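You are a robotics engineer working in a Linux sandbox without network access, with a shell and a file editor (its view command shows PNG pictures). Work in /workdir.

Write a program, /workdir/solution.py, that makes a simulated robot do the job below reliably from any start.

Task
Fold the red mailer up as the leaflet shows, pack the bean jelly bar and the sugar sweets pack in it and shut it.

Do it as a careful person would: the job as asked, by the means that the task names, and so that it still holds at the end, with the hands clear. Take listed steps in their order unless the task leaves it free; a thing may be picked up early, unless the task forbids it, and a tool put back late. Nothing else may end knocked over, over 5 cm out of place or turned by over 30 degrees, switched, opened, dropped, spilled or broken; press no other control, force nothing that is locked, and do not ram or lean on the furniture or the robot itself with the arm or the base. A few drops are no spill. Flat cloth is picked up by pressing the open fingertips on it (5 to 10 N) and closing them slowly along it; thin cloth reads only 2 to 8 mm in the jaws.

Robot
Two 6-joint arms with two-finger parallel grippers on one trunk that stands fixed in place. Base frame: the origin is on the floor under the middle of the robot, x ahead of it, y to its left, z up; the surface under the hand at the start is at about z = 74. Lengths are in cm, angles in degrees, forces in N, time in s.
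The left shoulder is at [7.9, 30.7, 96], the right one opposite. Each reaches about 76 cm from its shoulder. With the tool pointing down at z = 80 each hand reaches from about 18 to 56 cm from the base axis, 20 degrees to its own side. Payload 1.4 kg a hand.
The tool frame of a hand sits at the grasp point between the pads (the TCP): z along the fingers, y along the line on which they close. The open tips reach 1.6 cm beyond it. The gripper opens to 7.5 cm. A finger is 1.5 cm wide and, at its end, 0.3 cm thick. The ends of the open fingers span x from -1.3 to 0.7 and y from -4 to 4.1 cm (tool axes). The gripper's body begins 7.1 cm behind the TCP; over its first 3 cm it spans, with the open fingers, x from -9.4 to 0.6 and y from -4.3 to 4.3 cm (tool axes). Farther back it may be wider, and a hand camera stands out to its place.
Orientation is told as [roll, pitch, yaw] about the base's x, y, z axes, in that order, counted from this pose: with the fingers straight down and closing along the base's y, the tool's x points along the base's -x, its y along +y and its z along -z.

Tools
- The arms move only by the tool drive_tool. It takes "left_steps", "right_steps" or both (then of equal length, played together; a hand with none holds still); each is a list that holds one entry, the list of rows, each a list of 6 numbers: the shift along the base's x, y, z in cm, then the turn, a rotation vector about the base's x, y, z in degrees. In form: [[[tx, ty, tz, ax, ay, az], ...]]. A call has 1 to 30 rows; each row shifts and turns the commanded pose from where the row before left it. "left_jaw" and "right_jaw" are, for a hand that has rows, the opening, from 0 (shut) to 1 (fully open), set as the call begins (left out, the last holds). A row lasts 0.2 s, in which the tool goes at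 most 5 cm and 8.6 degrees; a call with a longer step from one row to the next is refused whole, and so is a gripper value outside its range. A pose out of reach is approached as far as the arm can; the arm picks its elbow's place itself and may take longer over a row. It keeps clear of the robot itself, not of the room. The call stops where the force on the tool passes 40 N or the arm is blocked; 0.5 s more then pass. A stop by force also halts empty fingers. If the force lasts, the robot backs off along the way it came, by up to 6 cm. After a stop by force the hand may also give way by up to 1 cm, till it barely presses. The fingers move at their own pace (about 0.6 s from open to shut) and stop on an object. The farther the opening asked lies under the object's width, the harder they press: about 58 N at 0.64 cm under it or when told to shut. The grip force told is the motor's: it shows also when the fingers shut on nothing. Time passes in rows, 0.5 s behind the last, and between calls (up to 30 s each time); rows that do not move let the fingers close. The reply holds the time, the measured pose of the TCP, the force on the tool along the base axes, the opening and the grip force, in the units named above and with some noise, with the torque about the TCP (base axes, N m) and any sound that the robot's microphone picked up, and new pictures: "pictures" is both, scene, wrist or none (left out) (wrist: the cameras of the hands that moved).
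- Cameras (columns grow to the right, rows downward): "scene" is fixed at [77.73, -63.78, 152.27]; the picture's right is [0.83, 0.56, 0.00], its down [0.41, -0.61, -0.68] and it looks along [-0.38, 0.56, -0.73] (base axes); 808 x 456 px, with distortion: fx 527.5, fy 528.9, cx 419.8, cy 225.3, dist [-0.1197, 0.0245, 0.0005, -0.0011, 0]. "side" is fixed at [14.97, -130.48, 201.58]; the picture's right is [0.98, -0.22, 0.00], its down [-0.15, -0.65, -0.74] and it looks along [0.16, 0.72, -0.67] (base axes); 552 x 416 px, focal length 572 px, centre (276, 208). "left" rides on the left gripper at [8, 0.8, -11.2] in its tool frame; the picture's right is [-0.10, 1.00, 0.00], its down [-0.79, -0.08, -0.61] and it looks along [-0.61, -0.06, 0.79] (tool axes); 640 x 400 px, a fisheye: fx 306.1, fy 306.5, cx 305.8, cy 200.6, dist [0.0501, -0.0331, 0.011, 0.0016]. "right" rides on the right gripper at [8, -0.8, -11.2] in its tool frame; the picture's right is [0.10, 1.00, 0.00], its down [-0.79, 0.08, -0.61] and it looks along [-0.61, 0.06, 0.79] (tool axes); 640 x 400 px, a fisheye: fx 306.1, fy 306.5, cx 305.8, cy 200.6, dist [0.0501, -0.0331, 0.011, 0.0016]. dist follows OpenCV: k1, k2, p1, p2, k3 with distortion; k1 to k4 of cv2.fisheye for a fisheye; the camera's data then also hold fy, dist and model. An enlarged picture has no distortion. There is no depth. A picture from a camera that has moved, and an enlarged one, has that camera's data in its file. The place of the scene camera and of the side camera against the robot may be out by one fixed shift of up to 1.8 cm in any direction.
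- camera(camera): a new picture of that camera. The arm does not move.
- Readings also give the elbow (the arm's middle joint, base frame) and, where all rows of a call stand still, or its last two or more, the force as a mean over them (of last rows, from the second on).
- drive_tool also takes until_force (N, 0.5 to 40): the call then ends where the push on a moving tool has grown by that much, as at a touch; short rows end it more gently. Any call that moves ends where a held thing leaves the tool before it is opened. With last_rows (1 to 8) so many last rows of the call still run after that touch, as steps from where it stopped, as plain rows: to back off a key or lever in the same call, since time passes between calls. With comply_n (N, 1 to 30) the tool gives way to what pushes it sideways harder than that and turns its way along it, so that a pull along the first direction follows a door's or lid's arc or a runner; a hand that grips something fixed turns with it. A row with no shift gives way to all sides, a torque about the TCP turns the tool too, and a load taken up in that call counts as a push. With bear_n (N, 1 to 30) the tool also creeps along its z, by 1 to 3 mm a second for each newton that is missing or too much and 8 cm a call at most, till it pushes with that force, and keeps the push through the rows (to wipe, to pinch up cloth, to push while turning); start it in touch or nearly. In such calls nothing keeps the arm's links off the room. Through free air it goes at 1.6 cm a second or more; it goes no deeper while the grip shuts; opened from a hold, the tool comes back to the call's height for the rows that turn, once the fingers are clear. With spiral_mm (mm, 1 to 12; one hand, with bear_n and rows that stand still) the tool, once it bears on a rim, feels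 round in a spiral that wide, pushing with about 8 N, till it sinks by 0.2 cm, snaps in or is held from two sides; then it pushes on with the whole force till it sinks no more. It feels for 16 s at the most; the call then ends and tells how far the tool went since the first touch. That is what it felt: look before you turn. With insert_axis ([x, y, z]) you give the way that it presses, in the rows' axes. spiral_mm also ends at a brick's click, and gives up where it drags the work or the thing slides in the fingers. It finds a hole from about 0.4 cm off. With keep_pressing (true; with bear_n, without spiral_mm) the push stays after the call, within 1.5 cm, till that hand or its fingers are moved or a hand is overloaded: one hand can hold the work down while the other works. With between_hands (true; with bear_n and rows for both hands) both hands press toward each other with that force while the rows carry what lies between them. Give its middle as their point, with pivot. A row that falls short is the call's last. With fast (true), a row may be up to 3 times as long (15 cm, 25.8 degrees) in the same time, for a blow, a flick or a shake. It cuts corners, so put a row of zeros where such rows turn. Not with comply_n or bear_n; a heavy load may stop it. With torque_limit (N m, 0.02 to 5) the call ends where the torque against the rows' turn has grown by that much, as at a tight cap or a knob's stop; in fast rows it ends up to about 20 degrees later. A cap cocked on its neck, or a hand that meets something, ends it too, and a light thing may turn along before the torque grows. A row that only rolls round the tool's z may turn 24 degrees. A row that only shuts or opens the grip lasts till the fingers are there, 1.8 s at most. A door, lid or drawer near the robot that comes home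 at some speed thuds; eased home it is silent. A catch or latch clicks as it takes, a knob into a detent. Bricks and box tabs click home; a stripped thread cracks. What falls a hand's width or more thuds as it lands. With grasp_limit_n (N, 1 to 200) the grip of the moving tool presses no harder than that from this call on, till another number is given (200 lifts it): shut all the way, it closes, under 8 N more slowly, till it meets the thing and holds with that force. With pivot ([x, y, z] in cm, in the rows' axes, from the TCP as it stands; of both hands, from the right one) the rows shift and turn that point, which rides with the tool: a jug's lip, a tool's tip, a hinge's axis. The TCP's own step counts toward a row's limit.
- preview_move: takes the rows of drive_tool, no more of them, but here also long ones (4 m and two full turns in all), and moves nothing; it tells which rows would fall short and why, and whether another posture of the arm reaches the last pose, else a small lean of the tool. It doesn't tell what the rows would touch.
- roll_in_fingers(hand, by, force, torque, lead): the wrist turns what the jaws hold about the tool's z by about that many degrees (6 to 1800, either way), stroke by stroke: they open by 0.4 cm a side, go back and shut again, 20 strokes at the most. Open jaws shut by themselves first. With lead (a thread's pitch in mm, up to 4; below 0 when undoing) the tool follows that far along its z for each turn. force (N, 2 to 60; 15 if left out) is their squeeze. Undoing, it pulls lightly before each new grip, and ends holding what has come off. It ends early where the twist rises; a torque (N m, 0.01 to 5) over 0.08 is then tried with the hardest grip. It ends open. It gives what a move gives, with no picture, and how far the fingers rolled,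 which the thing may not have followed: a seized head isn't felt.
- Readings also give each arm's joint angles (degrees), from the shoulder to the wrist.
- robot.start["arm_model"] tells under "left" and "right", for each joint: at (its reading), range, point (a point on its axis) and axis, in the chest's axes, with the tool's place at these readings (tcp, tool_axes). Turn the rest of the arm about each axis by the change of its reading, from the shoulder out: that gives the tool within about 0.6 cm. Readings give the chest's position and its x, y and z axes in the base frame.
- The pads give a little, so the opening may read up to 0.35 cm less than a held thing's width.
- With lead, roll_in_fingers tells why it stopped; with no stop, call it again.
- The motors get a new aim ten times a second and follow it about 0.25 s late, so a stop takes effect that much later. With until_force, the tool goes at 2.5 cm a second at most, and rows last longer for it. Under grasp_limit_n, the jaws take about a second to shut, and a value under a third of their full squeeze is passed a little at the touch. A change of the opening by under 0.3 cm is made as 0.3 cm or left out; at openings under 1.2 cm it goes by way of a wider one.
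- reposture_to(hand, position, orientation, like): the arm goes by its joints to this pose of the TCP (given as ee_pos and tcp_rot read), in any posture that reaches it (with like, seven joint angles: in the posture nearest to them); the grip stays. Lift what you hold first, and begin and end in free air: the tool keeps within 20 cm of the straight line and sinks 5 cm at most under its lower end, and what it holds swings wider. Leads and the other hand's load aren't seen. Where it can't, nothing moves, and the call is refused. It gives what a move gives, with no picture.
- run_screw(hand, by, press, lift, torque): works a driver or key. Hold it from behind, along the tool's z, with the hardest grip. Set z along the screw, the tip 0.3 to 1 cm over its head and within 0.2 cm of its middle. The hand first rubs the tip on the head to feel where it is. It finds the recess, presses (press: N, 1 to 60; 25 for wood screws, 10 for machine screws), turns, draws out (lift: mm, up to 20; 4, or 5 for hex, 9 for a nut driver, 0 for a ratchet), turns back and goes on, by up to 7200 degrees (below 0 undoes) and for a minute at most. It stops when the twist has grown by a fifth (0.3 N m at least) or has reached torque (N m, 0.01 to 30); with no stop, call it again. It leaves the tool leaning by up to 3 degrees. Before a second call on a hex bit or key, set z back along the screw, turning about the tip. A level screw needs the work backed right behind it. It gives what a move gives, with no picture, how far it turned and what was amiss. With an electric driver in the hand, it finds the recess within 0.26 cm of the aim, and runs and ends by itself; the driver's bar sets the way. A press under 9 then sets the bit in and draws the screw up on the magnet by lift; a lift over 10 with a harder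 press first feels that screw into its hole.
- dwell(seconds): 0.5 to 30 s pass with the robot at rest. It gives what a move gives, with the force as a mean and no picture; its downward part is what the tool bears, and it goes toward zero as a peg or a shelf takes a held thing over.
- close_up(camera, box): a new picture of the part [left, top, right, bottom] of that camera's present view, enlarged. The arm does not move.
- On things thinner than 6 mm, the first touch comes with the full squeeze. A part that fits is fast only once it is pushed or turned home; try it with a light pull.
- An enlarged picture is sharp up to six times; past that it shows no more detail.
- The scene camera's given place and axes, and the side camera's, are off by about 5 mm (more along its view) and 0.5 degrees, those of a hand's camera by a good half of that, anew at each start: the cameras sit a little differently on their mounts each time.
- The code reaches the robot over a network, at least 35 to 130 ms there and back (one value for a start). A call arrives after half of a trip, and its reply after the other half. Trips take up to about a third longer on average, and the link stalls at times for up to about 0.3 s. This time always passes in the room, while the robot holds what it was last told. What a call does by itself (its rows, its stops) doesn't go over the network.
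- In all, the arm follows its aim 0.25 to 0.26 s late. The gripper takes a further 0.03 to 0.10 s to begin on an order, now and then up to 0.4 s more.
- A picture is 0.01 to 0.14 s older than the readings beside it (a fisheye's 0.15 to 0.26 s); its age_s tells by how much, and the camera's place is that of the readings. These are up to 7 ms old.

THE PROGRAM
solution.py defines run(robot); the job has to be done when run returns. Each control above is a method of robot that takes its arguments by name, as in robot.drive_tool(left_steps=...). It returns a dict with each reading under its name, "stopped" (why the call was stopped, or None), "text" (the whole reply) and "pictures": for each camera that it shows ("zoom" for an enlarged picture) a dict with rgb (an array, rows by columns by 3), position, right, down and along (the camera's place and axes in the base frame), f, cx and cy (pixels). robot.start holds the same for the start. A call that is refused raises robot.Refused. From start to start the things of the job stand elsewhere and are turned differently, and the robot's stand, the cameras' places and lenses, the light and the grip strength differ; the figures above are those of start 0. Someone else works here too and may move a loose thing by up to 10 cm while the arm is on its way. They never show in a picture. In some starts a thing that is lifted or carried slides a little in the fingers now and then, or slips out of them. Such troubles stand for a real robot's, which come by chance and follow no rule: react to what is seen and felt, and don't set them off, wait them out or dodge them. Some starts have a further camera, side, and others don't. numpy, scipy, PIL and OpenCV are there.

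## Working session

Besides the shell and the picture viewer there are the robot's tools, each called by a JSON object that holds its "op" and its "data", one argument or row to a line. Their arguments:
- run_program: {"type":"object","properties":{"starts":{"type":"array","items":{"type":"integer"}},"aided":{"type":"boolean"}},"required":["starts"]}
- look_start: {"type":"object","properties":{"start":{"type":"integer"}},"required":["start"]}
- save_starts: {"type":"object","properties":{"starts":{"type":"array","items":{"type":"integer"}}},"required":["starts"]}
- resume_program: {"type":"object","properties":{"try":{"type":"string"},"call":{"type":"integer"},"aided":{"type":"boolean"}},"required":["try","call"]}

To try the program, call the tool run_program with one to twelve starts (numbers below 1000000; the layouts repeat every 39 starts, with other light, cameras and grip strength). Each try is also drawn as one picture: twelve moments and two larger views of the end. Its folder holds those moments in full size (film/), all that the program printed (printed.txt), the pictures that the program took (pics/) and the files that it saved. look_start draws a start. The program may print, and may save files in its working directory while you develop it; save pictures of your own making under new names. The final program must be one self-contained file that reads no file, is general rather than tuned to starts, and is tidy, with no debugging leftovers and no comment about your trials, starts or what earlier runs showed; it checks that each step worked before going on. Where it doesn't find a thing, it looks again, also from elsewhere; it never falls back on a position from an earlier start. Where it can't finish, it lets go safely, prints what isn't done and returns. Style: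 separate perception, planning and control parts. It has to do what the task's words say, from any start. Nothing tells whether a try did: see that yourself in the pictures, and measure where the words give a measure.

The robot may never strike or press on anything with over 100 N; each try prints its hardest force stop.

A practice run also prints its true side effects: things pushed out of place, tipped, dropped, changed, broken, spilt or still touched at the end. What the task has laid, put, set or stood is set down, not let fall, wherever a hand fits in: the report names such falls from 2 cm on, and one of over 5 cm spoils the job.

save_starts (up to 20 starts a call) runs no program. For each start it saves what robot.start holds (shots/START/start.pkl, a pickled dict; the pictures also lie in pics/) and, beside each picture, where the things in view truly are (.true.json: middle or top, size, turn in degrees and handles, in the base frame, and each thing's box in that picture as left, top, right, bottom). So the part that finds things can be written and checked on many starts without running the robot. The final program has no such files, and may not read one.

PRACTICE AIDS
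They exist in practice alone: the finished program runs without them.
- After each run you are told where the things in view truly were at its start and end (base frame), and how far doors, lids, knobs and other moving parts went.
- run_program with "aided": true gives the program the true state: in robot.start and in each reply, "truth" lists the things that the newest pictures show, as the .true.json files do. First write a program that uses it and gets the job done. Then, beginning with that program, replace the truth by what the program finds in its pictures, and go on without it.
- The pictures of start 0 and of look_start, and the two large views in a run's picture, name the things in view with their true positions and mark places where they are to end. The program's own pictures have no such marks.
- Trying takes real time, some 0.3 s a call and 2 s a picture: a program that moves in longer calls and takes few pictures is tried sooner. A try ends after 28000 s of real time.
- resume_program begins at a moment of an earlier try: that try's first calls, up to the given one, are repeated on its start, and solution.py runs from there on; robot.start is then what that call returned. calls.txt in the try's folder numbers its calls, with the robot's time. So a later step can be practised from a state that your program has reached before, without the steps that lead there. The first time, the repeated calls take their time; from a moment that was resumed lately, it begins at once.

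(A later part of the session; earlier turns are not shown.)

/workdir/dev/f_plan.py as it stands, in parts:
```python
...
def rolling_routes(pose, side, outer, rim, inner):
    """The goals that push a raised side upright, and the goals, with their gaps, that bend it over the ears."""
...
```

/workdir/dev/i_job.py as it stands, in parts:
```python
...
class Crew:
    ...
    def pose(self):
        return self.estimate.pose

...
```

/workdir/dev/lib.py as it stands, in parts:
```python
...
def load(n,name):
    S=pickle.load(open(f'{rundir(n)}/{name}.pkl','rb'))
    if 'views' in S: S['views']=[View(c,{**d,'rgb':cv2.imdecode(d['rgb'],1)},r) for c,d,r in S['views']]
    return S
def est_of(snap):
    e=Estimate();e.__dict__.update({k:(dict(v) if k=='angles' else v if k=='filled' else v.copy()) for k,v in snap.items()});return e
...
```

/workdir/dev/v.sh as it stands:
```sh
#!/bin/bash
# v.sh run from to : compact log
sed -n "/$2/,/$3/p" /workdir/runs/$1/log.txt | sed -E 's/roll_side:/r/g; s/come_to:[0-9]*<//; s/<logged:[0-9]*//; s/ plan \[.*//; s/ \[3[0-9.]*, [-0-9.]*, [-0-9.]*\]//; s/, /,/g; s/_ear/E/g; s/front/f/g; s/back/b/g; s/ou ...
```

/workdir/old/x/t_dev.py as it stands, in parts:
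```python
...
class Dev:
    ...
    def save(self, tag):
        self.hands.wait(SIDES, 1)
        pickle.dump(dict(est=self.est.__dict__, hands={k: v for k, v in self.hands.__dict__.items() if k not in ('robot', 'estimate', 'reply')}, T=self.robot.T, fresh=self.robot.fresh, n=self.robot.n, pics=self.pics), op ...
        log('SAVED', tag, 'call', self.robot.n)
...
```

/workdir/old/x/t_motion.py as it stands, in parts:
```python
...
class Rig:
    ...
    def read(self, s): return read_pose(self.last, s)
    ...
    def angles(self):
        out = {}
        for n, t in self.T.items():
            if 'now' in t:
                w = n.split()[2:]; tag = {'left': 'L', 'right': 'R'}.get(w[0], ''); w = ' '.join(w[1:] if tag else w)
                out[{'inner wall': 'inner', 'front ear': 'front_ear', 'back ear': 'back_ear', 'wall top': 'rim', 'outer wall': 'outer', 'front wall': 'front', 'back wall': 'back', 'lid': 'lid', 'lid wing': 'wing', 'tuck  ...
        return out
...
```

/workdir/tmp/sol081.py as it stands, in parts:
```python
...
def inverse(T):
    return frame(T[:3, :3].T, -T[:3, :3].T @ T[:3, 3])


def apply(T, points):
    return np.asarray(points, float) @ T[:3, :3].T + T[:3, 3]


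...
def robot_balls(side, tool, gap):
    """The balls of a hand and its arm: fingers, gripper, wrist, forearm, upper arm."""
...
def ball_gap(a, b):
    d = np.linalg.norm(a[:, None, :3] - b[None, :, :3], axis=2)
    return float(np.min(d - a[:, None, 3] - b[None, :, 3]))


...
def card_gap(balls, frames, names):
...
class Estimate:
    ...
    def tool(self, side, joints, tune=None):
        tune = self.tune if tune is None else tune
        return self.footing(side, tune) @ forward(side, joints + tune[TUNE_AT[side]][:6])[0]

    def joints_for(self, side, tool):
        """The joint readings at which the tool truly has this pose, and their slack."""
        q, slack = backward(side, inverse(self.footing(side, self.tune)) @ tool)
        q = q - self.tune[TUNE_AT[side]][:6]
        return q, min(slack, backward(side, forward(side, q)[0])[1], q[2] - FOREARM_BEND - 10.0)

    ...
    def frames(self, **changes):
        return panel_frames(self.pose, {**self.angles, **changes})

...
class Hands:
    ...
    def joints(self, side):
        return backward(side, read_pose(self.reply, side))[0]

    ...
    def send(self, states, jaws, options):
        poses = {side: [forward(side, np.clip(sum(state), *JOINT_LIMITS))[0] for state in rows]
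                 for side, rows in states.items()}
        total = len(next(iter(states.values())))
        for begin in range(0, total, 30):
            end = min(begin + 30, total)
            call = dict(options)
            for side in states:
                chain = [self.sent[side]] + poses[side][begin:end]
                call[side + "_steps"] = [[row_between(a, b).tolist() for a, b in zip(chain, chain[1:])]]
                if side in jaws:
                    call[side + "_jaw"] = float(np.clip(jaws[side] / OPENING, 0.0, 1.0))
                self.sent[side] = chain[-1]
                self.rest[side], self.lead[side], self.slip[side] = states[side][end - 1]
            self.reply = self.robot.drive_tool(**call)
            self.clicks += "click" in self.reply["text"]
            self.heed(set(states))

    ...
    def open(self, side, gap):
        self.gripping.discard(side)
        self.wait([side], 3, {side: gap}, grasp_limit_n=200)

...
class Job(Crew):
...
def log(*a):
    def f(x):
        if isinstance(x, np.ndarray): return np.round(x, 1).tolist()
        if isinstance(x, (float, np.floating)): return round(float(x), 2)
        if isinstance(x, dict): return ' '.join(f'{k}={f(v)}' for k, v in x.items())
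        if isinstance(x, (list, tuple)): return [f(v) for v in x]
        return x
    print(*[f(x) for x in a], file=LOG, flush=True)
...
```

```bash
cd /workdir; dev/v.sh 083_start27 'bend the back' 'END' 190 | grep -v -E 'hold_walls_upright:[0-9]* g|^\[[0-9]*\] r[0-9]* g|double_side:[0-9]* g|seat_tabs:[0-9]* g'
```

```text
== [62] bend the b crease #0
== [62] turn the blank #0
[67] drag:1843 [47.4,-2.7,37.7] off [0.7,-0.1,-0.1]  
[76] drag:1855 [42.5,-5.6,46.3]  
== [76] turn the blank #1
[81] drag:1843 [42.5,-5.5,46.3]  
[90] drag:1855 [40.1,-6.8,57.5]  
[103] tune_arms:1745<line_up:1861 [40.0,-6.7,57.5]  
[114] press:1703 [40.0,-6.6,57.5]  
[122] raise_floor:1876 [40.1,-6.6,57.6]  
[132] raise_floor:1884 [40.1,-6.7,57.7] floor=6 
[152] raise_floor:1898 [41.1,-5.6,58.1] off [0.6,-0.1,-0.1] floor=75 
== [152] bend the f crease #0
[156] grip_card:1708 [41.0,-5.5,58.1]  
[176] slide_home:1925<raise_f:1918 off [0.6,0.0,-0.3] floor=0 f=90? b=56? fER=-13 fEL=-14 
== [176] fold the left f ear in #0
[180] press:1703  
[188] fold:1718 off [0.6,0.0,-0.3]  
[208] fold:1727<foldE:1964 off [0.6,0.0,-0.2] f=88(T79) fEL=84(T89) 
== [208] fold the left b ear in #0
[212] straighten:1953 f=81 fEL=88 
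[221] fold:1718 b=76 
[239] fold:1727<foldE:1964 off [0.6,0.2,-0.2] b=68 bEL=86 
== [239] fold the right f ear in #0
[247] press:1703  
[253] fold:1718 off [0.6,-0.0,-0.4]  
[271] fold:1727<foldE:1964 off [0.6,-0.1,-0.4] fER=85(T91) 
== [271] fold the right b ear in #0
[275] straighten:1953 off [0.6,0.0,-0.4] fER=84(T91) 
[284] fold:1718 b=75 fER=83(T91) 
[302] fold:1727<foldE:1964 off [0.6,-0.1,-0.3] b=66 fER=83(T91) bER=89 
== [302] lock the right side #0
== [302] raise the right side #0
[306] lift_side:1982 fER=82(T91) 
[317] lift_side:1991 fER=81(T91) bER=90(T86) rimR=10 
[331] lift_side:2005 off [0.7,-0.0,-0.3] fER=81(T91) bER=90(T86) oR=51 rimR=13(T9) 
[335] straighten:1953 off [0.6,0.0,-0.3] fER=78(T91) bER=89(T86) bEL=86(T83) 
[344] straighten:1953 off [0.6,0.0,-0.3] f=88 fER=78(T91) bER=90(T86) rimR=15(T9) bEL=86(T83) 
[356] grip_card:1708 b=75 rimR=13(T9) bEL=86(T83) 
[375] r2037 off [0.6,-0.1,-0.2] b=90 fER=78(T91) rimR=13(T9) fEL=85(T88) bEL=86(T83) 
  [418] ! heard: click,click seat_tabs:2066<fold_side:2092
== [441] lock the left side #0
== [441] raise the left side #0
[450] press:1703 off [0.6,0.0,-0.4] fER=90 oR=90 rimR=87(T93) iR=93(T86) 
[458] lift_side:1982 off [0.6,-0.1,-0.1] f=92(T88) rimR=87(T93) iR=93(T86) 
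[471] lift_side:1991 f=93(T88) rimR=87(T93) iR=93(T86) rimL=19(T16) 
[483] lift_side:2005 f=93(T88) rimR=87(T93) iR=93(T87) fEL=86(T89) oL=46? rimL=26(T17) 
[491] hold_side_wall:2022 off [0.6,-0.1,-0.2] rimR=87(T93) iR=93(T87) fEL=86(T89) 
[500] r2037 f=92(T88) rimR=87(T93) iR=93(T88) fEL=85(T88) oL=50 rimL=22(T17) iL=3 
  [545] ! heard: click,click seat_tabs:2066<fold_side:2092
[577] fold_sides:2109 off [0.7,0.1,-0.1] rimR=87(T92) iR=93(T88) fEL=90 bEL=90 oL=90 rimL=87 iL=93 
== [577] lay the bean jelly bar in #0
  [578] bean left 0.63 [43.4,38.6,-178.5] true [42.5,38.6,74.9] -180.0 0 
  [579] bean scene 0.44 true [42.5,38.6,74.9] -180.0 0 
  [580] bean side 0.47 [45.1,40.7,-17.0] true [42.5,38.6,74.9] -180.0 0 
  [581] bean scene 0.53 [45.3,-7.8,-97.5] true [42.5,38.6,74.9] -180.0 0 
  [582] bean side 0.54 true [42.5,38.6,74.9] -180.0 0 
  [583] bean left 0.61 [43.4,38.6,-178.5] true [42.5,38.6,74.9] -180.0 0 
  [584] bean right 0.55 true [42.5,38.6,74.9] -180.0 0 
  [586] bean left 0.49 [89.2,-20.2,140.0] true [42.5,38.6,74.9] -180.0 0 
  [587] bean scene 0.51 [97.0,-12.1,-100.0] true [42.5,38.6,74.9] -180.0 0 
  [588] bean side 0.55 true [42.5,38.6,74.9] -180.0 0 
  [591] bean right 0.49 [92.6,15.1,-121.5] true [42.5,38.6,74.9] -180.0 0 
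  [592] bean scene 0.52 [45.3,-7.8,-97.5] true [42.5,38.6,74.9] -180.0 0 
  [593] bean side 0.52 [15.4,-9.1,-60.0] true [42.5,38.6,74.9] -180.0 0 
  [596] bean left 0.52 [45.8,-17.2,128.5] true [42.5,38.6,74.9] -180.0 0 
  [597] bean scene 0.51 [97.0,-12.1,-98.5] true [42.5,38.6,74.9] -180.0 0 
  [598] bean side 0.55 true [42.5,38.6,74.9] -180.0 0 
  [601] bean right 0.49 [40.4,3.2,128.5] true [42.5,38.6,74.9] -180.0 0 
  [602] bean scene 0.52 [45.4,-7.8,-98.5] true [42.5,38.6,74.9] -180.0 0 
  [603] bean side 0.51 [15.6,-9.4,-60.0] true [42.5,38.6,74.9] -180.0 0 
  [606] bean left 0.84 [42.9,39.0,-178.5] true [42.5,38.6,74.9] -180.0 0 
  [609] bean left 0.90 [43.0,39.0,180.0] true [42.5,38.6,74.9] -180.0 0 
[616] lay_in:2125 rimR=87(T92) 
  [624] bean left 0.70 [42.5,-0.7,90.0] true [41.7,-0.5,75.2] 89.0 0 
[628] lay_in:2136 off [0.7,-0.0,-0.1] rimR=87(T92) iR=93(T88) 
== [628] lay the sugar sweets pack in #0
  [629] suga right 0.87 [43.6,-38.8,180.0] true [43.3,-38.6,74.9] -180.0 0 
  [631] suga right 0.87 [43.6,-39.0,180.0] true [43.3,-38.6,74.9] -180.0 0 
[640] lay_in:2125 rimR=87(T92) iR=93(T88) 
  [648] suga right 0.60 true [36.1,-0.2,75.2] -90.0 0 
[652] lay_in:2136 off [0.6,-0.0,-0.2] rimR=87(T92) iR=93(T88) 
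== [652] bend the right wing #0
[656] grip_card:1708 off [0.7,-0.1,-0.6] rimR=87(T92) 
[665] fold:1718 lid=-3 rimR=87(T92) iR=93(T88) 
[687] fold:1727<fold_wing:2152 off [0.8,-0.1,-0.2] tuck=3 rimR=87(T92) iR=93(T88) wingR=86 
== [687] bend the left wing #0
[696] grip_card:1708 off [0.7,0.2,0.1] rimR=87(T92) iR=93(T88) 
[704] fold:1718 rimR=87(T92) iR=93(T88) 
[727] fold:1727<fold_wing:2152 off [0.7,0.1,-0.0] rimR=87(T92) iR=93(T88) wingL=88 
== [727] bend the tuck flap #0
[739] bend_tuck:2173 [40.1,-2.2,29.9] off [0.6,-0.2,-0.2] lid=11(T8) tuck=22(T27) rimR=87(T92) iR=93(T88) 
== [739] bring the lid down #0
[743] lower_lid:2190 [40.1,-1.8,29.9] lid=11(T8) tuck=22(T27) rimR=87(T92) iR=93(T88) 
[757] lower_lid:2200 [40.4,-1.8,30.0] off [0.6,-0.0,-0.1] lid=45 tuck=24(T27) rimR=87(T92) iR=93(T88) wingR=92(T87) 
== [757] crease the tuck flap #0
[761] b_up:2208 [40.3,-1.7,30.1] rimR=87(T92) iR=93(T88) wingR=92(T87) 
[769] crease_tuck:2224 [40.2,-1.7,30.1] rimR=87(T92) iR=93(T88) wingR=92(T87) 
[782] crease_tuck:2232 [40.8,-1.5,30.7] tuck=52 rimR=87(T92) iR=93(T88) wingR=92(T87) 
== [782] tuck the lid in #0
[786] tuck_in:2243 [41.0,-1.5,30.6] off [0.6,0.1,0.0] rimR=87(T92) iR=93(T88) wingR=92(T87) 
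[811] tuck_in:2259 [40.5,-1.9,31.7] off [0.7,-0.0,-0.1] lid=87(T91) tuck=88 rimR=87(T92) iR=93(T88) 
END 811 calls 1331.9 s; real 1770 cpu 107
```

```bash
cd /workdir; cat > dev/w.sh <<'E'
#!/bin/bash
# w.sh runs... : only the lines that tell of trouble
for r in "$@"; do echo "## $r ($(grep -c 'turn the blank' /workdir/runs/$r/log.txt) drags)"; /workdir/dev/v.sh $r '^' 'ENDX' 400 | grep -E 'BAD|MISHAP|lost|#[1-9]|END|Trace|Error| ! ' | grep -v -E 'turn the blank #|heard: click' | cut -c1-${W:-200}; done
E
chmod +x dev/w.sh; dev/w.sh 083_start27 083_start0 083_start9
```

```text
## 083_start27 (2 drags)
END 811 calls 1331.9 s; real 1770 cpu 107
## 083_start0 (4 drags)
END 808 calls 1315.9 s; real 1744 cpu 71
## 083_start9 (3 drags)
[329] lift_side:1991 fER=74(T90) rimR=8 BAD
END 796 calls 1321.2 s; real 1770 cpu 72
```

```bash
cd /workdir; for r in 083_start27 083_start0 083_start9; do echo "## $r"; dev/v.sh $r 'lock the right' 'lock the left' 150 | grep -E 'hold_walls_upright:[0-9]* g|^\[[0-9]*\] r[0-9]* g|double_side:[0-9]* g|seat_tabs:[0-9]* g|click' | sed -E 's/ miss.*//; s/hold_walls_upright/hw/; s/double_side/d/; s/seat_tabs/s/; s/ at\[[^]]*\]//'; done
```

```text
## 083_start27
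[362] hw:2017 g0.19 f=88 fEL=88 rimR=9 b=88 iR=3 bEL=83 bER=86 lid=2
[365] hw:2017 g0.19 tuck=-2
[368] hw:2017 g0.19 
[371] hw:2017 g0.22 b=90 tuck=-4
[379] r2040 g7.51 fER=91 oR=90 rimR=12 iR=5 bER=90
[382] r2042 g7.51 rimR=15 iR=7
[385] r2042 g7.48 rimR=49 iR=14
[388] r2042 g7.48 rimR=76
[391] r2042 g5.7 rimR=99 iR=12
[394] r2042 g3.78 iR=22
[397] d:2049 g3.4 iR=34
[400] d:2049 g3.4 iR=44
[403] d:2049 g3.4 iR=54
[406] d:2049 g3.4 iR=57
[409] d:2053 g0.86 rimR=71 iR=109
[412] d:2054 g0.86 
[416] s:2064 g1.76 rimR=69
  [418] ! heard: click,click s:2066<fold_side:2092
[420] s:2066 g0.95 rimR=82 iR=99
[423] s:2067 g0.92 
[427] s:2069 g2.21 
[430] s:2074 g0.0 
[435] s:2076 g0.0 rimR=94 iR=86
[438] s:2077 g0.0 
[441] s:2078 g0.0 
## 083_start0
[382] hw:2017 g0.19 rimR=11 bER=85 bEL=84 f=88 fEL=87 b=87 lid=2
[385] hw:2017 g0.19 
[388] hw:2017 g0.19 tuck=-2
[391] hw:2017 g0.22 
[400] r2040 g7.42 iR=2 fER=90 rimR=13 oR=87 bER=89 tuck=-4
[403] r2042 g7.42 oR=90
[406] r2042 g7.42 iR=12 rimR=47 b=89
[409] r2042 g7.42 rimR=73
[412] r2042 g5.72 iR=11 rimR=95
[415] r2042 g3.81 iR=23 rimR=99 oR=88
[418] d:2049 g3.51 iR=35
[421] d:2049 g3.24 iR=46
[424] d:2049 g3.24 iR=56
[427] d:2049 g3.24 iR=59
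[430] d:2053 g0.86 iR=109 rimR=71 oR=90
[433] d:2054 g0.86 
[437] s:2064 g1.76 
  [439] ! heard: click,click s:2066<fold_side:2092
[441] s:2066 g0.92 iR=99 rimR=81
[444] s:2067 g0.92 
[448] s:2069 g2.21 
[451] s:2074 g0.0 
[456] s:2076 g0.0 iR=91 rimR=89
[459] s:2077 g0.0 
[462] s:2078 g0.0 
## 083_start9
[375] hw:2017 g0.22 [40.3,-0.0,-0.4] f=88 rimR=9 bER=86 b=88 fEL=88 bEL=84 lid=3
[378] hw:2017 g0.22 [40.3,-0.0,-0.4] tuck=-3
[381] hw:2017 g0.22 [40.3,-0.0,-0.4] b=90
[384] hw:2017 g0.22 [40.3,-0.0,-0.4] 
[393] r2040 g7.42 [41.0,1.5,-1.8] fER=90 oR=70 rimR=2 iR=-2 bER=89
[396] r2042 g7.38 [41.0,1.5,-1.8] oR=60 rimR=12 iR=7
[399] r2042 g7.45 [41.0,1.3,-0.4] oR=90 rimR=27 iR=5
[402] r2042 g7.49 [41.0,1.3,-0.4] rimR=72 iR=8
[405] r2042 g5.65 [40.9,1.3,-0.2] rimR=99
[408] r2042 g3.74 [41.0,1.2,0.2] iR=16
[411] d:2049 g3.38 [40.9,1.2,0.6] iR=30
[414] d:2049 g3.35 [40.9,1.2,0.6] iR=43
[417] d:2049 g3.35 [40.9,1.1,0.6] iR=53
[420] d:2049 g3.38 [40.9,1.1,0.6] iR=56
[423] d:2053 g2.05 [40.9,1.1,0.6] rimR=82 iR=85
[426] d:2054 g0.9 [40.9,1.1,0.8] rimR=72 iR=108
  [427] ! heard: click,click s:2063<fold_side:2092
[430] s:2064 g1.8 [40.8,0.9,1.3] rimR=80 iR=99
[434] s:2066 g0.9 [40.8,0.7,1.3] 
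[437] s:2067 g0.9 [40.8,0.7,1.3] 
[441] s:2069 g2.2 [40.7,0.7,1.1] 
[444] s:2074 g0.0 [40.7,0.7,1.1] 
[449] s:2076 g0.0 [40.7,0.7,1.1] 
[452] s:2077 g0.0 [40.7,0.7,1.1] 
[455] s:2078 g0.0 [40.7,0.7,1.1] 
```

```bash
cd /workdir; for r in runs/08[013]* runs/07[5-9]* runs/071*; do echo -n "$(basename $r): "; grep -E 'drag:' $r/log.txt 2>/dev/null | awk 'NR==1||NR%2==0' | sed -E 's/.*logged:[0-9]* (\[[^]]*\]).*/\1/; s/, /,/g' | tr '\n' ' '; echo; done | awk 'NF>2' | sort -u -t_ -k2,2 | cut -c1-200; grep -E 'drag:1849' runs/083_start{0,9,27}/where.txt | sed -E 's/<logged.*_hpersist:[0-9]*//; s/drive_tool//; s/runs.083_//' | cut -c1-160
```

```text
081_start0: [34.1,-12.5,10.2] [32.0,-3.8,10.9] [32.0,-3.8,10.9] [37.8,-6.5,44.7] [38.9,-7.0,55.8] 
083_start0: [34.1,-12.5,10.2] [32.1,-4.1,11.4] [31.4,-1.7,12.4] [37.3,-6.2,45.2] [39.2,-7.1,57.3] 
071_start0: [34.2,-12.5,10.2] [32.0,-3.8,10.9] [32.0,-3.9,10.9] [31.3,-1.6,12.1] [36.3,-4.3,45.7] 
080_start0: [34.2,-12.5,10.2] [32.1,-4.0,10.6] [31.4,-1.7,11.9] [37.4,-6.1,45.7] [38.9,-6.9,55.8] 
071_start11: [39.0,-7.6,-2.4] [32.1,-1.3,-1.8] [34.4,-4.1,39.0] [36.4,-4.9,55.3] 
071_start12: [42.8,-1.3,4.3] [32.5,-0.8,9.2] [36.0,-4.0,43.2] [36.9,-4.7,56.6] 
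080_start13: [35.7,11.2,-113.9] [38.1,6.4,-114.1] [36.9,6.7,-79.6] [34.7,5.4,-41.6] [32.1,1.6,-6.2] [33.3,-1.9,32.0] [39.0,-6.8,52.2] 
083_start13: [35.7,11.2,-113.9] [38.1,6.5,-114.4] [36.1,6.3,-81.9] [35.2,8.2,-59.5] [34.1,5.7,-60.5] [33.7,3.8,-30.1] [25.4,-0.7,-3.4] [27.8,0.5,-10.3] [30.9,1.1,-10.6] [32.0,-1.7,25.9]   [183] ! stop
081_start13: [35.7,11.2,-113.9] [38.2,6.3,-114.4] [36.6,6.5,-82.1] [35.5,7.5,-58.4] [34.1,5.3,-59.3] [31.9,4.3,-24.4] [29.5,-2.7,28.3] [37.8,-7.1,48.2] 
080_start20: [38.3,-5.0,-24.5] [32.7,1.1,-23.2] [31.0,-3.1,30.4] [39.5,-7.6,53.8] 
083_start27: [47.4,-2.7,37.7] [42.5,-5.6,46.3] [40.1,-6.8,57.5] 
081_start27: [47.4,-2.8,37.5] [42.8,-5.6,48.3] [40.1,-6.9,57.3] 
080_start27: [47.5,-2.8,37.4] [42.8,-5.6,47.6] [40.2,-6.9,57.2] 
071_start28: [34.5,5.6,-44.0] [30.9,1.7,-10.9] [31.9,-1.4,25.5] [36.7,-3.5,43.6] [37.4,-4.7,55.5] 
080_start35: [35.7,-2.0,-20.7] [32.1,1.3,-20.2] [30.9,-3.0,32.1] [39.0,-7.4,52.9] 
071_start35: [35.7,-2.1,-20.7] [32.1,1.2,-20.5] [29.5,-3.1,28.8] [36.0,-5.3,49.6] [37.1,-4.9,55.5] 
071_start5: [48.3,-7.3,162.8] [43.1,-2.7,162.9] [36.6,-4.8,124.0] [36.7,-5.0,124.0] [34.9,-5.7,79.7] [37.1,-5.5,58.2] 
083_start9: [38.0,-14.9,24.6] [32.5,-4.8,25.4] [38.3,-6.1,44.5] [38.9,-7.0,55.7] 
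080_start9: [38.0,-14.9,24.6] [32.5,-5.0,25.0] [37.7,-6.3,43.3] [38.9,-7.0,57.0] 
start0/where.txt:70 121.5   drag:1849 l23 p[35.8, 14.8, 75.8] F[1, -6, 3] g0.0 r23 p[36.4, -17.2, 75.6] F[-4, -4, 8] g0.0
start0/where.txt:84 134.8   drag:1849 l19 p[36.0, 15.0, 76.0] F[2, -4, 4] g0.0 r19 p[36.3, -17.4, 75.6] F[-2, -3, 6] g0.0
start0/where.txt:96 148.7   drag:1849 l30 p[38.1, 6.3, 76.2] F[-2, 5, 6] g0.0 r30 p[49.3, -21.0, 75.7] F[-7, -1, 7] g0.0
start0/where.txt:108 159.8   drag:1849 l16 p[39.0, 16.3, 76.0] F[4, 2, 5] g0.0 r16 p[44.8, -17.3, 75.3] F[-4, 0, 3] g0.0
start9/where.txt:68 116.5   drag:1849 l30 p[36.9, 13.1, 76.1] F[2, -4, 3] g0.0 r30 p[36.9, -16.6, 76.0] F[-2, -3, 6] g0.0
start9/where.txt:69 117.3   drag:1849 l1 p[36.9, 13.1, 76.1] F[1, -5, 4] g0.0 r1 p[36.9, -16.6, 76.0] F[-2, -3, 6] g0.0
start9/where.txt:83 131.7   drag:1849 l23 p[37.8, 13.3, 75.9] F[-3, 3, 3] g0.0 r23 p[46.6, -13.7, 76.0] F[-5, -1, 5] g0.0
start9/where.txt:97 145.1   drag:1849 l16 p[40.3, 16.5, 76.1] F[5, 0, 5] g0.0 r16 p[45.1, -16.3, 76.0] F[-5, 0, 4] g0.0
start27/where.txt:71 115.1   drag:1849 l27 p[37.7, 17.3, 75.5] F[5, 1, 2] g0.0 r27 p[45.2, -21.1, 75.7] F[3, 2, 5] g0.0
start27/where.txt:85 129.7   drag:1849 l24 p[39.4, 17.4, 75.8] F[4, 1, 4] g0.0 r24 p[43.5, -15.4, 75.8] F[5, 2, 4] g0.0
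```

```bash
cd /workdir; dev/v.sh 083_start9 'raise the right' 'lock the left' 200 | head -22; ls runs/083_start9/pics | grep -E '^(38[5-9]|39[0-9])' | grep png; cat dev/mont.py
```

```text
== [312] raise the right side #0
[316] lift_side:1982 f=80 fER=76(T90) 
[329] lift_side:1991 fER=74(T90) rimR=8 BAD
[343] lift_side:2005 fER=90 oR=52 
[347] straighten:1953 lid=-0? 
[355] straighten:1953 f=86 
[368] grip_card:1708 b=75 
[375] hold_walls_upright:2017 g0.22 at[-4.9,6.8,23.3] [40.3,-0.0,-0.4] f=88 rimR=9 bER=86 b=88 fEL=88 bEL=84 lid=3 miss [-0.1,-0.5,-0.4] F [1.2,3.7,3.5]
[378] hold_walls_upright:2017 g0.22 at[-5.0,6.1,23.0] [40.3,-0.0,-0.4] tuck=-3 miss [0.0,0.2,0.0] F [0.5,0.1,11.1]
[381] hold_walls_upright:2017 g0.22 at[-5.0,6.1,22.9] [40.3,-0.0,-0.4] b=90 miss [0.0,0.2,0.0] F [-1.0,-1.7,10.4]
[384] hold_walls_upright:2017 g0.22 at[-5.0,6.1,22.9] [40.3,-0.0,-0.4]  miss [-0.0,0.2,0.0] F [-1.8,-0.3,10.9]
[388] r2037 [40.0,-0.3,-0.2] b=90 lid=4 tuck=-3 
[393] r2040 g7.42 at[12.9,-0.6,10.3] [41.0,1.5,-1.8] fER=90 oR=70 rimR=2 iR=-2 bER=89 miss [-2.6,-0.4,1.0] F [14.8,-3.6,1.0]
[396] r2042 g7.38 at[13.1,-0.7,9.9] [41.0,1.5,-1.8] oR=60 rimR=12 iR=7 miss [-3.0,-0.3,0.6] F [16.5,-4.4,4.2]
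[399] r2042 g7.45 at[8.4,-1.9,8.1] [41.0,1.3,-0.4] oR=90 rimR=27 iR=5 miss [-0.8,0.9,0.8] F [6.0,-3.1,2.8]
[402] r2042 g7.49 at[7.7,-2.0,7.0] [41.0,1.3,-0.4] rimR=72 iR=8 miss [-0.6,1.0,0.3] F [4.0,-1.1,5.7]
[405] r2042 g5.65 at[7.5,-1.8,6.1] [40.9,1.3,-0.2] rimR=99 miss [-0.3,0.8,-0.0] F [4.1,-2.7,6.6]
[408] r2042 g3.74 at[7.3,-1.6,5.7] [41.0,1.2,0.2] iR=16 miss [0.4,0.6,-0.5] F [2.3,-2.2,8.7]
[411] double_side:2049 g3.38 at[8.3,-1.2,4.4] [40.9,1.2,0.6] iR=30 miss [0.9,0.4,0.0] F [0.3,-1.7,4.0]
[414] double_side:2049 g3.35 at[8.3,-1.2,3.3] [40.9,1.2,0.6] iR=43 miss [0.9,0.4,-0.1] F [0.4,-0.8,5.2]
[417] double_side:2049 g3.35 at[8.3,-1.0,1.8] [40.9,1.1,0.6] iR=53 miss [1.0,0.2,-0.3] F [-0.2,-0.4,3.2]
[420] double_side:2049 g3.38 at[8.3,-0.9,1.2] [40.9,1.1,0.6] iR=56 miss [1.0,0.1,-0.7] F [0.3,0.0,2.8]
385_zoom.png
386_right.png
389_zoom.png
390_zoom.png
391_right.png
397_zoom.png
398_zoom.png
399_right.png
import sys,glob
from PIL import Image,ImageDraw
# mont.py run pattern cols width [from to]
R=sys.argv[1]
if R=='last': R=sorted(glob.glob('/workdir/runs/*'))[-1]
fs=sorted(glob.glob(f'{R}/{sys.argv[2]}'));c=int(sys.argv[3]);w=int(sys.argv[4])
if len(sys.argv)>5: fs=fs[int(sys.argv[5]):int(sys.argv[6])]
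ims=[Image.open(f).convert('RGB') for f in fs];h=max(int(i.height*w/i.width) for i in ims)
M=Image.new('RGB',(c*w,h*((len(ims)+c-1)//c)))
for k,(f,i) in enumerate(zip(fs,ims)):
    i=i.resize((w,int(i.height*w/i.width)),Image.LANCZOS);d=ImageDraw.Draw(i);n=f.split('/')[-1][:-4];d.rectangle((0,0,7*len(n)+4,13),fill='black');d.text((2,1),n,fill='yellow');M.paste(i,((k%c)*w,(k//c)*h))
M.save('/workdir/tmp/a.png')
```

```bash
cd /workdir; python3 - <<'E'
from PIL import Image
import glob
fs=sorted(glob.glob('runs/083_start9/pics/3[89]*.png')+glob.glob('runs/083_start9/pics/40[0-5]*.png'));print([f.split('/')[-1] for f in fs])
E
sed -n '386,400p' runs/083_start9/where.txt | cut -c1-150; head -c 600 runs/083_start9/calls.txt; grep -n -E '^ *(38[6-9]|39[0-9])' runs/083_start9/calls.txt | cut -c1-100
```

```text
['384_zoom.png', '385_zoom.png', '386_right.png', '389_zoom.png', '390_zoom.png', '391_right.png', '397_zoom.png', '398_zoom.png', '399_right.png']
386 793.5 close_up scene come_to:1653<roll_side:2037<fold_side:2090
387 793.5 close_up side come_to:1653<roll_side:2037<fold_side:2090
388 793.5 camera right come_to:1653<roll_side:2037<fold_side:2090
389 796.2 drive_tool  come_to:1656<roll_side:2037<fold_side:2090 r6 p[38.4, -21.9, 80.5] F[-2, -1, 1] g7.49
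390 797.2 drive_tool  come_to:1657<roll_side:2037<fold_side:2090 r2 p[38.7, -22.0, 80.5] F[-2, 0, 2] g7.49
391 800.6 drive_tool  roll_side:2040<fold_side:2090<logged:2419 r14 p[38.9, -16.7, 83.0] F[-4, -15, 1] g7.42
392 800.6 close_up scene roll_side:2040<fold_side:2090<logged:2419
393 800.6 close_up side roll_side:2040<fold_side:2090<logged:2419
394 802.5 drive_tool  roll_side:2042<fold_side:2090<logged:2419 r5 p[38.9, -17.1, 83.5] F[-4, -16, 4] g7.38
395 802.5 close_up scene roll_side:2042<fold_side:2090<logged:2419
396 802.5 close_up side roll_side:2042<fold_side:2090<logged:2419
397 804.6 drive_tool  roll_side:2042<fold_side:2090<logged:2419 r6 p[38.3, -12.4, 82.9] F[-3, -6, 3] g7.45
398 804.6 close_up scene roll_side:2042<fold_side:2090<logged:2419
399 804.6 close_up side roll_side:2042<fold_side:2090<logged:2419
400 806.5 drive_tool  roll_side:2042<fold_side:2090<logged:2419 r5 p[38.3, -11.4, 82.5] F[-1, -4, 6] g7.49
1 0.1 s camera
2 0.2 s camera
3 0.4 s camera
4 0.5 s camera
5 5.6 s drive_tool
6 8.4 s drive_tool
7 10.7 s drive_tool
8 10.8 s camera
9 14.3 s drive_tool
10 14.4 s camera
11 16.9 s drive_tool
12 17.0 s camera
13 21.6 s drive_tool
14 21.7 s camera
15 24.0 s drive_tool
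16 24.1 s camera
17 27.8 s drive_tool
18 27.9 s camera
19 30.0 s drive_tool
20 32.2 s drive_tool
21 32.3 s camera
22 35.9 s drive_tool
23 36.0 s camera
24 38.5 s drive_tool
25 38.6 s camera
26 43.1 s drive_tool
27 43.2 s camera
28 45.5 s drive_tool
29 45.6 s camera
30 49.3 s drive_tool
31 49.4 s camera
32 51.6 s drive_tool
33 51.7386:386 793.6 s close_up
387:387 793.8 s close_up
388:388 793.9 s camera
389:389 796.2 s drive_tool
390:390 797.2 s drive_tool
391:391 800.6 s drive_tool
392:392 800.8 s close_up
393:393 800.9 s close_up
394:394 802.5 s drive_tool
395:395 802.6 s close_up
396:396 802.7 s close_up
397:397 804.6 s drive_tool
398:398 804.7 s close_up
399:399 804.8 s close_up
```

```bash
cd /workdir; ls runs/083_start9/pics/*.png | wc -l; ls runs/083_start9/pics/*.png | sed 's/.*\///' | sed -n '1,8p;170,200p' | tr '\n' ' '; ls runs/083_start9/film; python3 -c "
import json,glob
f=sorted(glob.glob('runs/083_start9/pics/39*.json'));print(f)
print(open(f[0]).read()[:600])"
```

```text
311
000_left.png 000_right.png 000_scene.png 000_side.png 001_scene.png 002_side.png 003_left.png 004_right.png 475_zoom.png 476_zoom.png 479_zoom.png 480_zoom.png 482_zoom.png 483_zoom.png 486_zoom.png 487_zoom.png 489_zoom.png 490_zoom.png 494_zoom.png 495_zoom.png 497_zoom.png 498_zoom.png 500_zoom.png 501_zoom.png 509_zoom.png 510_zoom.png 511_right.png 517_zoom.png 518_zoom.png 519_left.png 530_zoom.png 531_zoom.png 532_left.png 545_zoom.png 546_zoom.png 547_left.png 553_zoom.png 554_zoom.png 555_right.png 00_0s.png
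01_30s.png
02_79s.png
03_116s.png
04_166s.png
05_236s.png
06_496s.png
07_696s.png
08_858s.png
09_1005s.png
10_1185s.png
11_1322s.png
['runs/083_start9/pics/390_zoom.json', 'runs/083_start9/pics/391_right.json', 'runs/083_start9/pics/397_zoom.json', 'runs/083_start9/pics/398_zoom.json', 'runs/083_start9/pics/399_right.json']
{"position": [-5.1, -137.98, 181.34], "right": [0.9245, -0.3811, 0.0], "down": [-0.2207, -0.5353, -0.8153], "along": [0.3107, 0.7538, -0.579], "f": 1696.0, "cx": 347.2, "cy": 270.3, "age_s": 0.084}
```

```bash
cd /workdir; cat > tmp/q.py <<'E'
exec(open('/workdir/dev/lib.py').read())
for run,name in (('83.9','L0388'),('83.27','L0375')):
    S=load(run,name);e=est_of(S['post']);v=S['views'][-1]
    L=robot_balls('left',e.tool('left',v.joints['left']),0.2)
    f=[e.angles[n] for n in('outerR','rimR','innerR')];print(run,np.round(f),e.pose[:2,3])
    up,over=rolling_routes(e.pose,'right',*f)
    for g,gap in [(g,7.5) for g in up]+over:
        B=robot_balls('right',g.pose,gap);F=e.frames()
        print(np.round(g.pose[:3,3],1),np.round(apply(inverse(e.pose)@g.pose,g.point),1),'hands',round(ball_gap(B,L),1),{n:round(card_gap(B,F,[n]),1) for n in('front','back','lid','wingR','front_earR','back_earR')},'table',round(np.min(B[:,2]-B[:,3])-74,1),'slack',round(e.joints_for('right',g.pose)[1]))
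E
python3 tmp/q.py; grep -E 'roll_side' runs/083_start27/where.txt | grep drive | head -8 | cut -c1-140;  python3 dev/mont.py runs/083_start9 'pics/*_zoom.png' 4 400 >/dev/null; ls runs/083_start9/pics/*_zoom.png | sed 's/.*\///' | tr '\n' ' ' | cut -c1-1500
```

```text
83.9 [52.  8.  1.] [40.01 -0.25]
[ 38.2 -22.4  80.6] [18.3 -1.   8.5] hands 26.3 {'front': 9.5, 'back': 10.7, 'lid': 11.2, 'wingR': 7.9, 'front_earR': 8.3, 'back_earR': 8.3} table 2.6 slack 34
[ 38.2 -19.6  82.5] [15.5 -1.  10.3] hands 23.0 {'front': 7.4, 'back': 8.8, 'lid': 9.1, 'wingR': 6.2, 'front_earR': 6.8, 'back_earR': 7.2} table 4.5 slack 33
[ 38.2 -16.5  83.3] [12.4 -1.  11.2] hands 20.1 {'front': 7.2, 'back': 8.6, 'lid': 7.4, 'wingR': 4.1, 'front_earR': 5.6, 'back_earR': 6.4} table 5.3 slack 32
[ 38.2 -14.5  83.7] [10.3 -1.  11.3] hands 18.2 {'front': 7.3, 'back': 8.7, 'lid': 6.2, 'wingR': 3.5, 'front_earR': 5.3, 'back_earR': 5.5} table 6.0 slack 34
[ 38.2 -14.6  83.7] [10.1 -1.  10.5] hands 17.1 {'front': 6.8, 'back': 8.3, 'lid': 4.7, 'wingR': 3.2, 'front_earR': 4.7, 'back_earR': 5.6} table 6.3 slack 37
[ 38.6 -12.2  83.4] [ 7.6 -1.   8.9] hands 12.5 {'front': 6.4, 'back': 7.4, 'lid': 1.6, 'wingR': 1.8, 'front_earR': 4.3, 'back_earR': 4.8} table 6.9 slack 46
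[ 38.6 -11.4  82.6] [ 7.1 -1.   7.3] hands 10.4 {'front': 5.7, 'back': 6.9, 'lid': 1.6, 'wingR': 2.0, 'front_earR': 3.8, 'back_earR': 4.3} table 6.7 slack 52
[ 38.6 -10.3  81.7] [ 7.2 -1.   6.1] hands 9.4 {'front': 5.0, 'back': 6.5, 'lid': 1.7, 'wingR': 1.6, 'front_earR': 2.5, 'back_earR': 2.6} table 6.2 slack 56
[38.6 -9.8 80.9] [ 7.6 -1.   5.2] hands 8.7 {'front': 4.7, 'back': 6.3, 'lid': 1.8, 'wingR': 1.7, 'front_earR': 0.9, 'back_earR': 1.2} table 5.3 slack 57
83.27 [51. 13.  0.] [39.33 -0.34]
[ 37.4 -22.4  80.7] [18.2 -1.   8.6] hands 26.1 {'front': 9.0, 'back': 10.7, 'lid': 11.2, 'wingR': 8.1, 'front_earR': 7.2, 'back_earR': 8.6} table 2.7 slack 31
[ 37.5 -19.3  82.6] [15.1 -1.  10.4] hands 22.6 {'front': 6.6, 'back': 8.7, 'lid': 9.0, 'wingR': 6.3, 'front_earR': 5.9, 'back_earR': 7.2} table 4.6 slack 30
[ 37.5 -16.2  83.3] [12.1 -1.  11.2] hands 19.8 {'front': 6.6, 'back': 8.7, 'lid': 7.5, 'wingR': 4.2, 'front_earR': 5.1, 'back_earR': 6.3} table 5.3 slack 30
[ 37.6 -14.3  83.7] [ 9.9 -1.  11.2] hands 18.0 {'front': 6.7, 'back': 8.6, 'lid': 6.2, 'wingR': 3.6, 'front_earR': 4.2, 'back_earR': 5.6} table 5.9 slack 32
[ 37.6 -14.4  83.6] [ 9.8 -1.  10.4] hands 17.0 {'front': 6.2, 'back': 8.3, 'lid': 4.7, 'wingR': 3.3, 'front_earR': 4.5, 'back_earR': 5.4} table 6.3 slack 35
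[ 37.9 -12.3  83.4] [ 7.6 -1.   8.9] hands 12.6 {'front': 5.8, 'back': 7.5, 'lid': 2.0, 'wingR': 2.1, 'front_earR': 3.9, 'back_earR': 4.9} table 6.9 slack 44
[ 37.9 -11.4  82.6] [ 7.1 -1.   7.3] hands 10.4 {'front': 5.1, 'back': 7.0, 'lid': 2.0, 'wingR': 2.4, 'front_earR': 3.3, 'back_earR': 4.2} table 6.7 slack 50
[ 37.9 -10.4  81.7] [ 7.2 -1.   6.1] hands 9.8 {'front': 4.5, 'back': 6.6, 'lid': 2.1, 'wingR': 2.0, 'front_earR': 1.7, 'back_earR': 2.9} table 6.2 slack 54
[37.9 -9.9 80.9] [ 7.6 -1.   5.2] hands 9.1 {'front': 4.1, 'back': 6.4, 'lid': 2.1, 'wingR': 2.1, 'front_earR': 0.4, 'back_earR': 1.3} table 5.3 slack 54
372 761.6 drive_tool  travel:1639<come_to:1652<roll_side:2037 r14 p[35.2, -24.6, 82.5] F[0, 0, 2] g7.51
376 764.1 drive_tool  come_to:1656<roll_side:2037<fold_side:2090 r6 p[37.3, -22.0, 80.0] F[-2, 0, 1] g7.51
377 767.3 drive_tool  roll_side:2040<fold_side:2090<logged:2419 r13 p[37.6, -13.9, 83.2] F[0, -1, -3] g7.51
380 769.0 drive_tool  roll_side:2042<fold_side:2090<logged:2419 r5 p[37.5, -13.9, 83.2] F[2, -1, -4] g7.51
383 770.9 drive_tool  roll_side:2042<fold_side:2090<logged:2419 r6 p[37.4, -12.0, 82.6] F[-2, -3, 2] g7.48
386 772.7 drive_tool  roll_side:2042<fold_side:2090<logged:2419 r5 p[37.4, -11.4, 81.8] F[0, -3, 2] g7.48
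389 774.2 drive_tool  roll_side:2042<fold_side:2090<logged:2419 r4 p[37.4, -10.5, 80.9] F[3, -1, 3] g5.7
392 775.5 drive_tool  roll_side:2042<fold_side:2090<logged:2419 r3 p[37.4, -9.9, 80.4] F[-2, -1, 6] g3.78
077_zoom.png 078_zoom.png 088_zoom.png 089_zoom.png 093_zoom.png 094_zoom.png 104_zoom.png 105_zoom.png 109_zoom.png 110_zoom.png 120_zoom.png 121_zoom.png 149_zoom.png 150_zoom.png 158_zoom.png 159_zoom.png 167_zoom.png 168_zoom.png 190_zoom.png 191_zoom.png 195_zoom.png 196_zoom.png 216_zoom.png 217_zoom.png 221_zoom.png 222_zoom.png 229_zoom.png 230_zoom.png 250_zoom.png 251_zoom.png 254_zoom.png 255_zoom.png 261_zoom.png 262_zoom.png 280_zoom.png 281_zoom.png 289_zoom.png 290_zoom.png 297_zoom.png 298_zoom.png 318_zoom.png 319_zoom.png 322_zoom.png 323_zoom.png 331_zoom.png 332_zoom.png 352_zoom.png 353_zoom.png 356_zoom.png 357_zoom.png 369_zoom.png 370_zoom.png 384_zoom.png 385_zoom.png 389_zoom.png 390_zoom.png 397_zoom.png 398_zoom.png 411_zoom.png 412_zoom.png 419_zoom.png 420_zoom.png 422_zoom.png 423_zoom.png 425_zoom.png 426_zoom.png 428_zoom.png 429_zoom.png 431_zoom.png 432_zoom.png 437_zoom.png 438_zoom.png 440_zoom.png 441_zoom.png 443_zoom.png 444_zoom.png 446_zoom.png 447_zoom.png 449_zoom.png 450_zoom.png 452_zoom.png 453_zoom.png 455_zoom.png 456_zoom.png 458_zoom.png 459_zoom.png 462_zoom.png 463_zoom.png 465_zoom.png 466_zoom.png 468_zoom.png 469_zoom.png 471_zoom.png 472_zoom.png 475_zoom.png 476_zoom.png 479_zoom.png 480_zoom.png 482_zoom.png 483_zoom.png 486_zoom.png 487_zoom.png 489_zoom.png 490_zoom.png 494_zoom.png 495_zoom.png 497_zoom.png 498_zoom.png 500_zoom.png 501_zoom.png 509_zoom.png 510_zoom.png 517_zoom.png 518_zoom.png 530_zoom.png 531_z
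```

```bash
cd /workdir; python3 - <<'E'
from PIL import Image
ims=[Image.open(f'runs/083_start9/pics/{n}_zoom.png').convert('RGB') for n in (431,437,440,432,438,441)]
M=Image.new('RGB',(1800,800))
for k,i in enumerate(ims): M.paste(i.resize((600,int(i.height*600/i.width))),((k%3)*600,(k//3)*345))
M.save('tmp/a.png')
E
```

```text
(no output)
```

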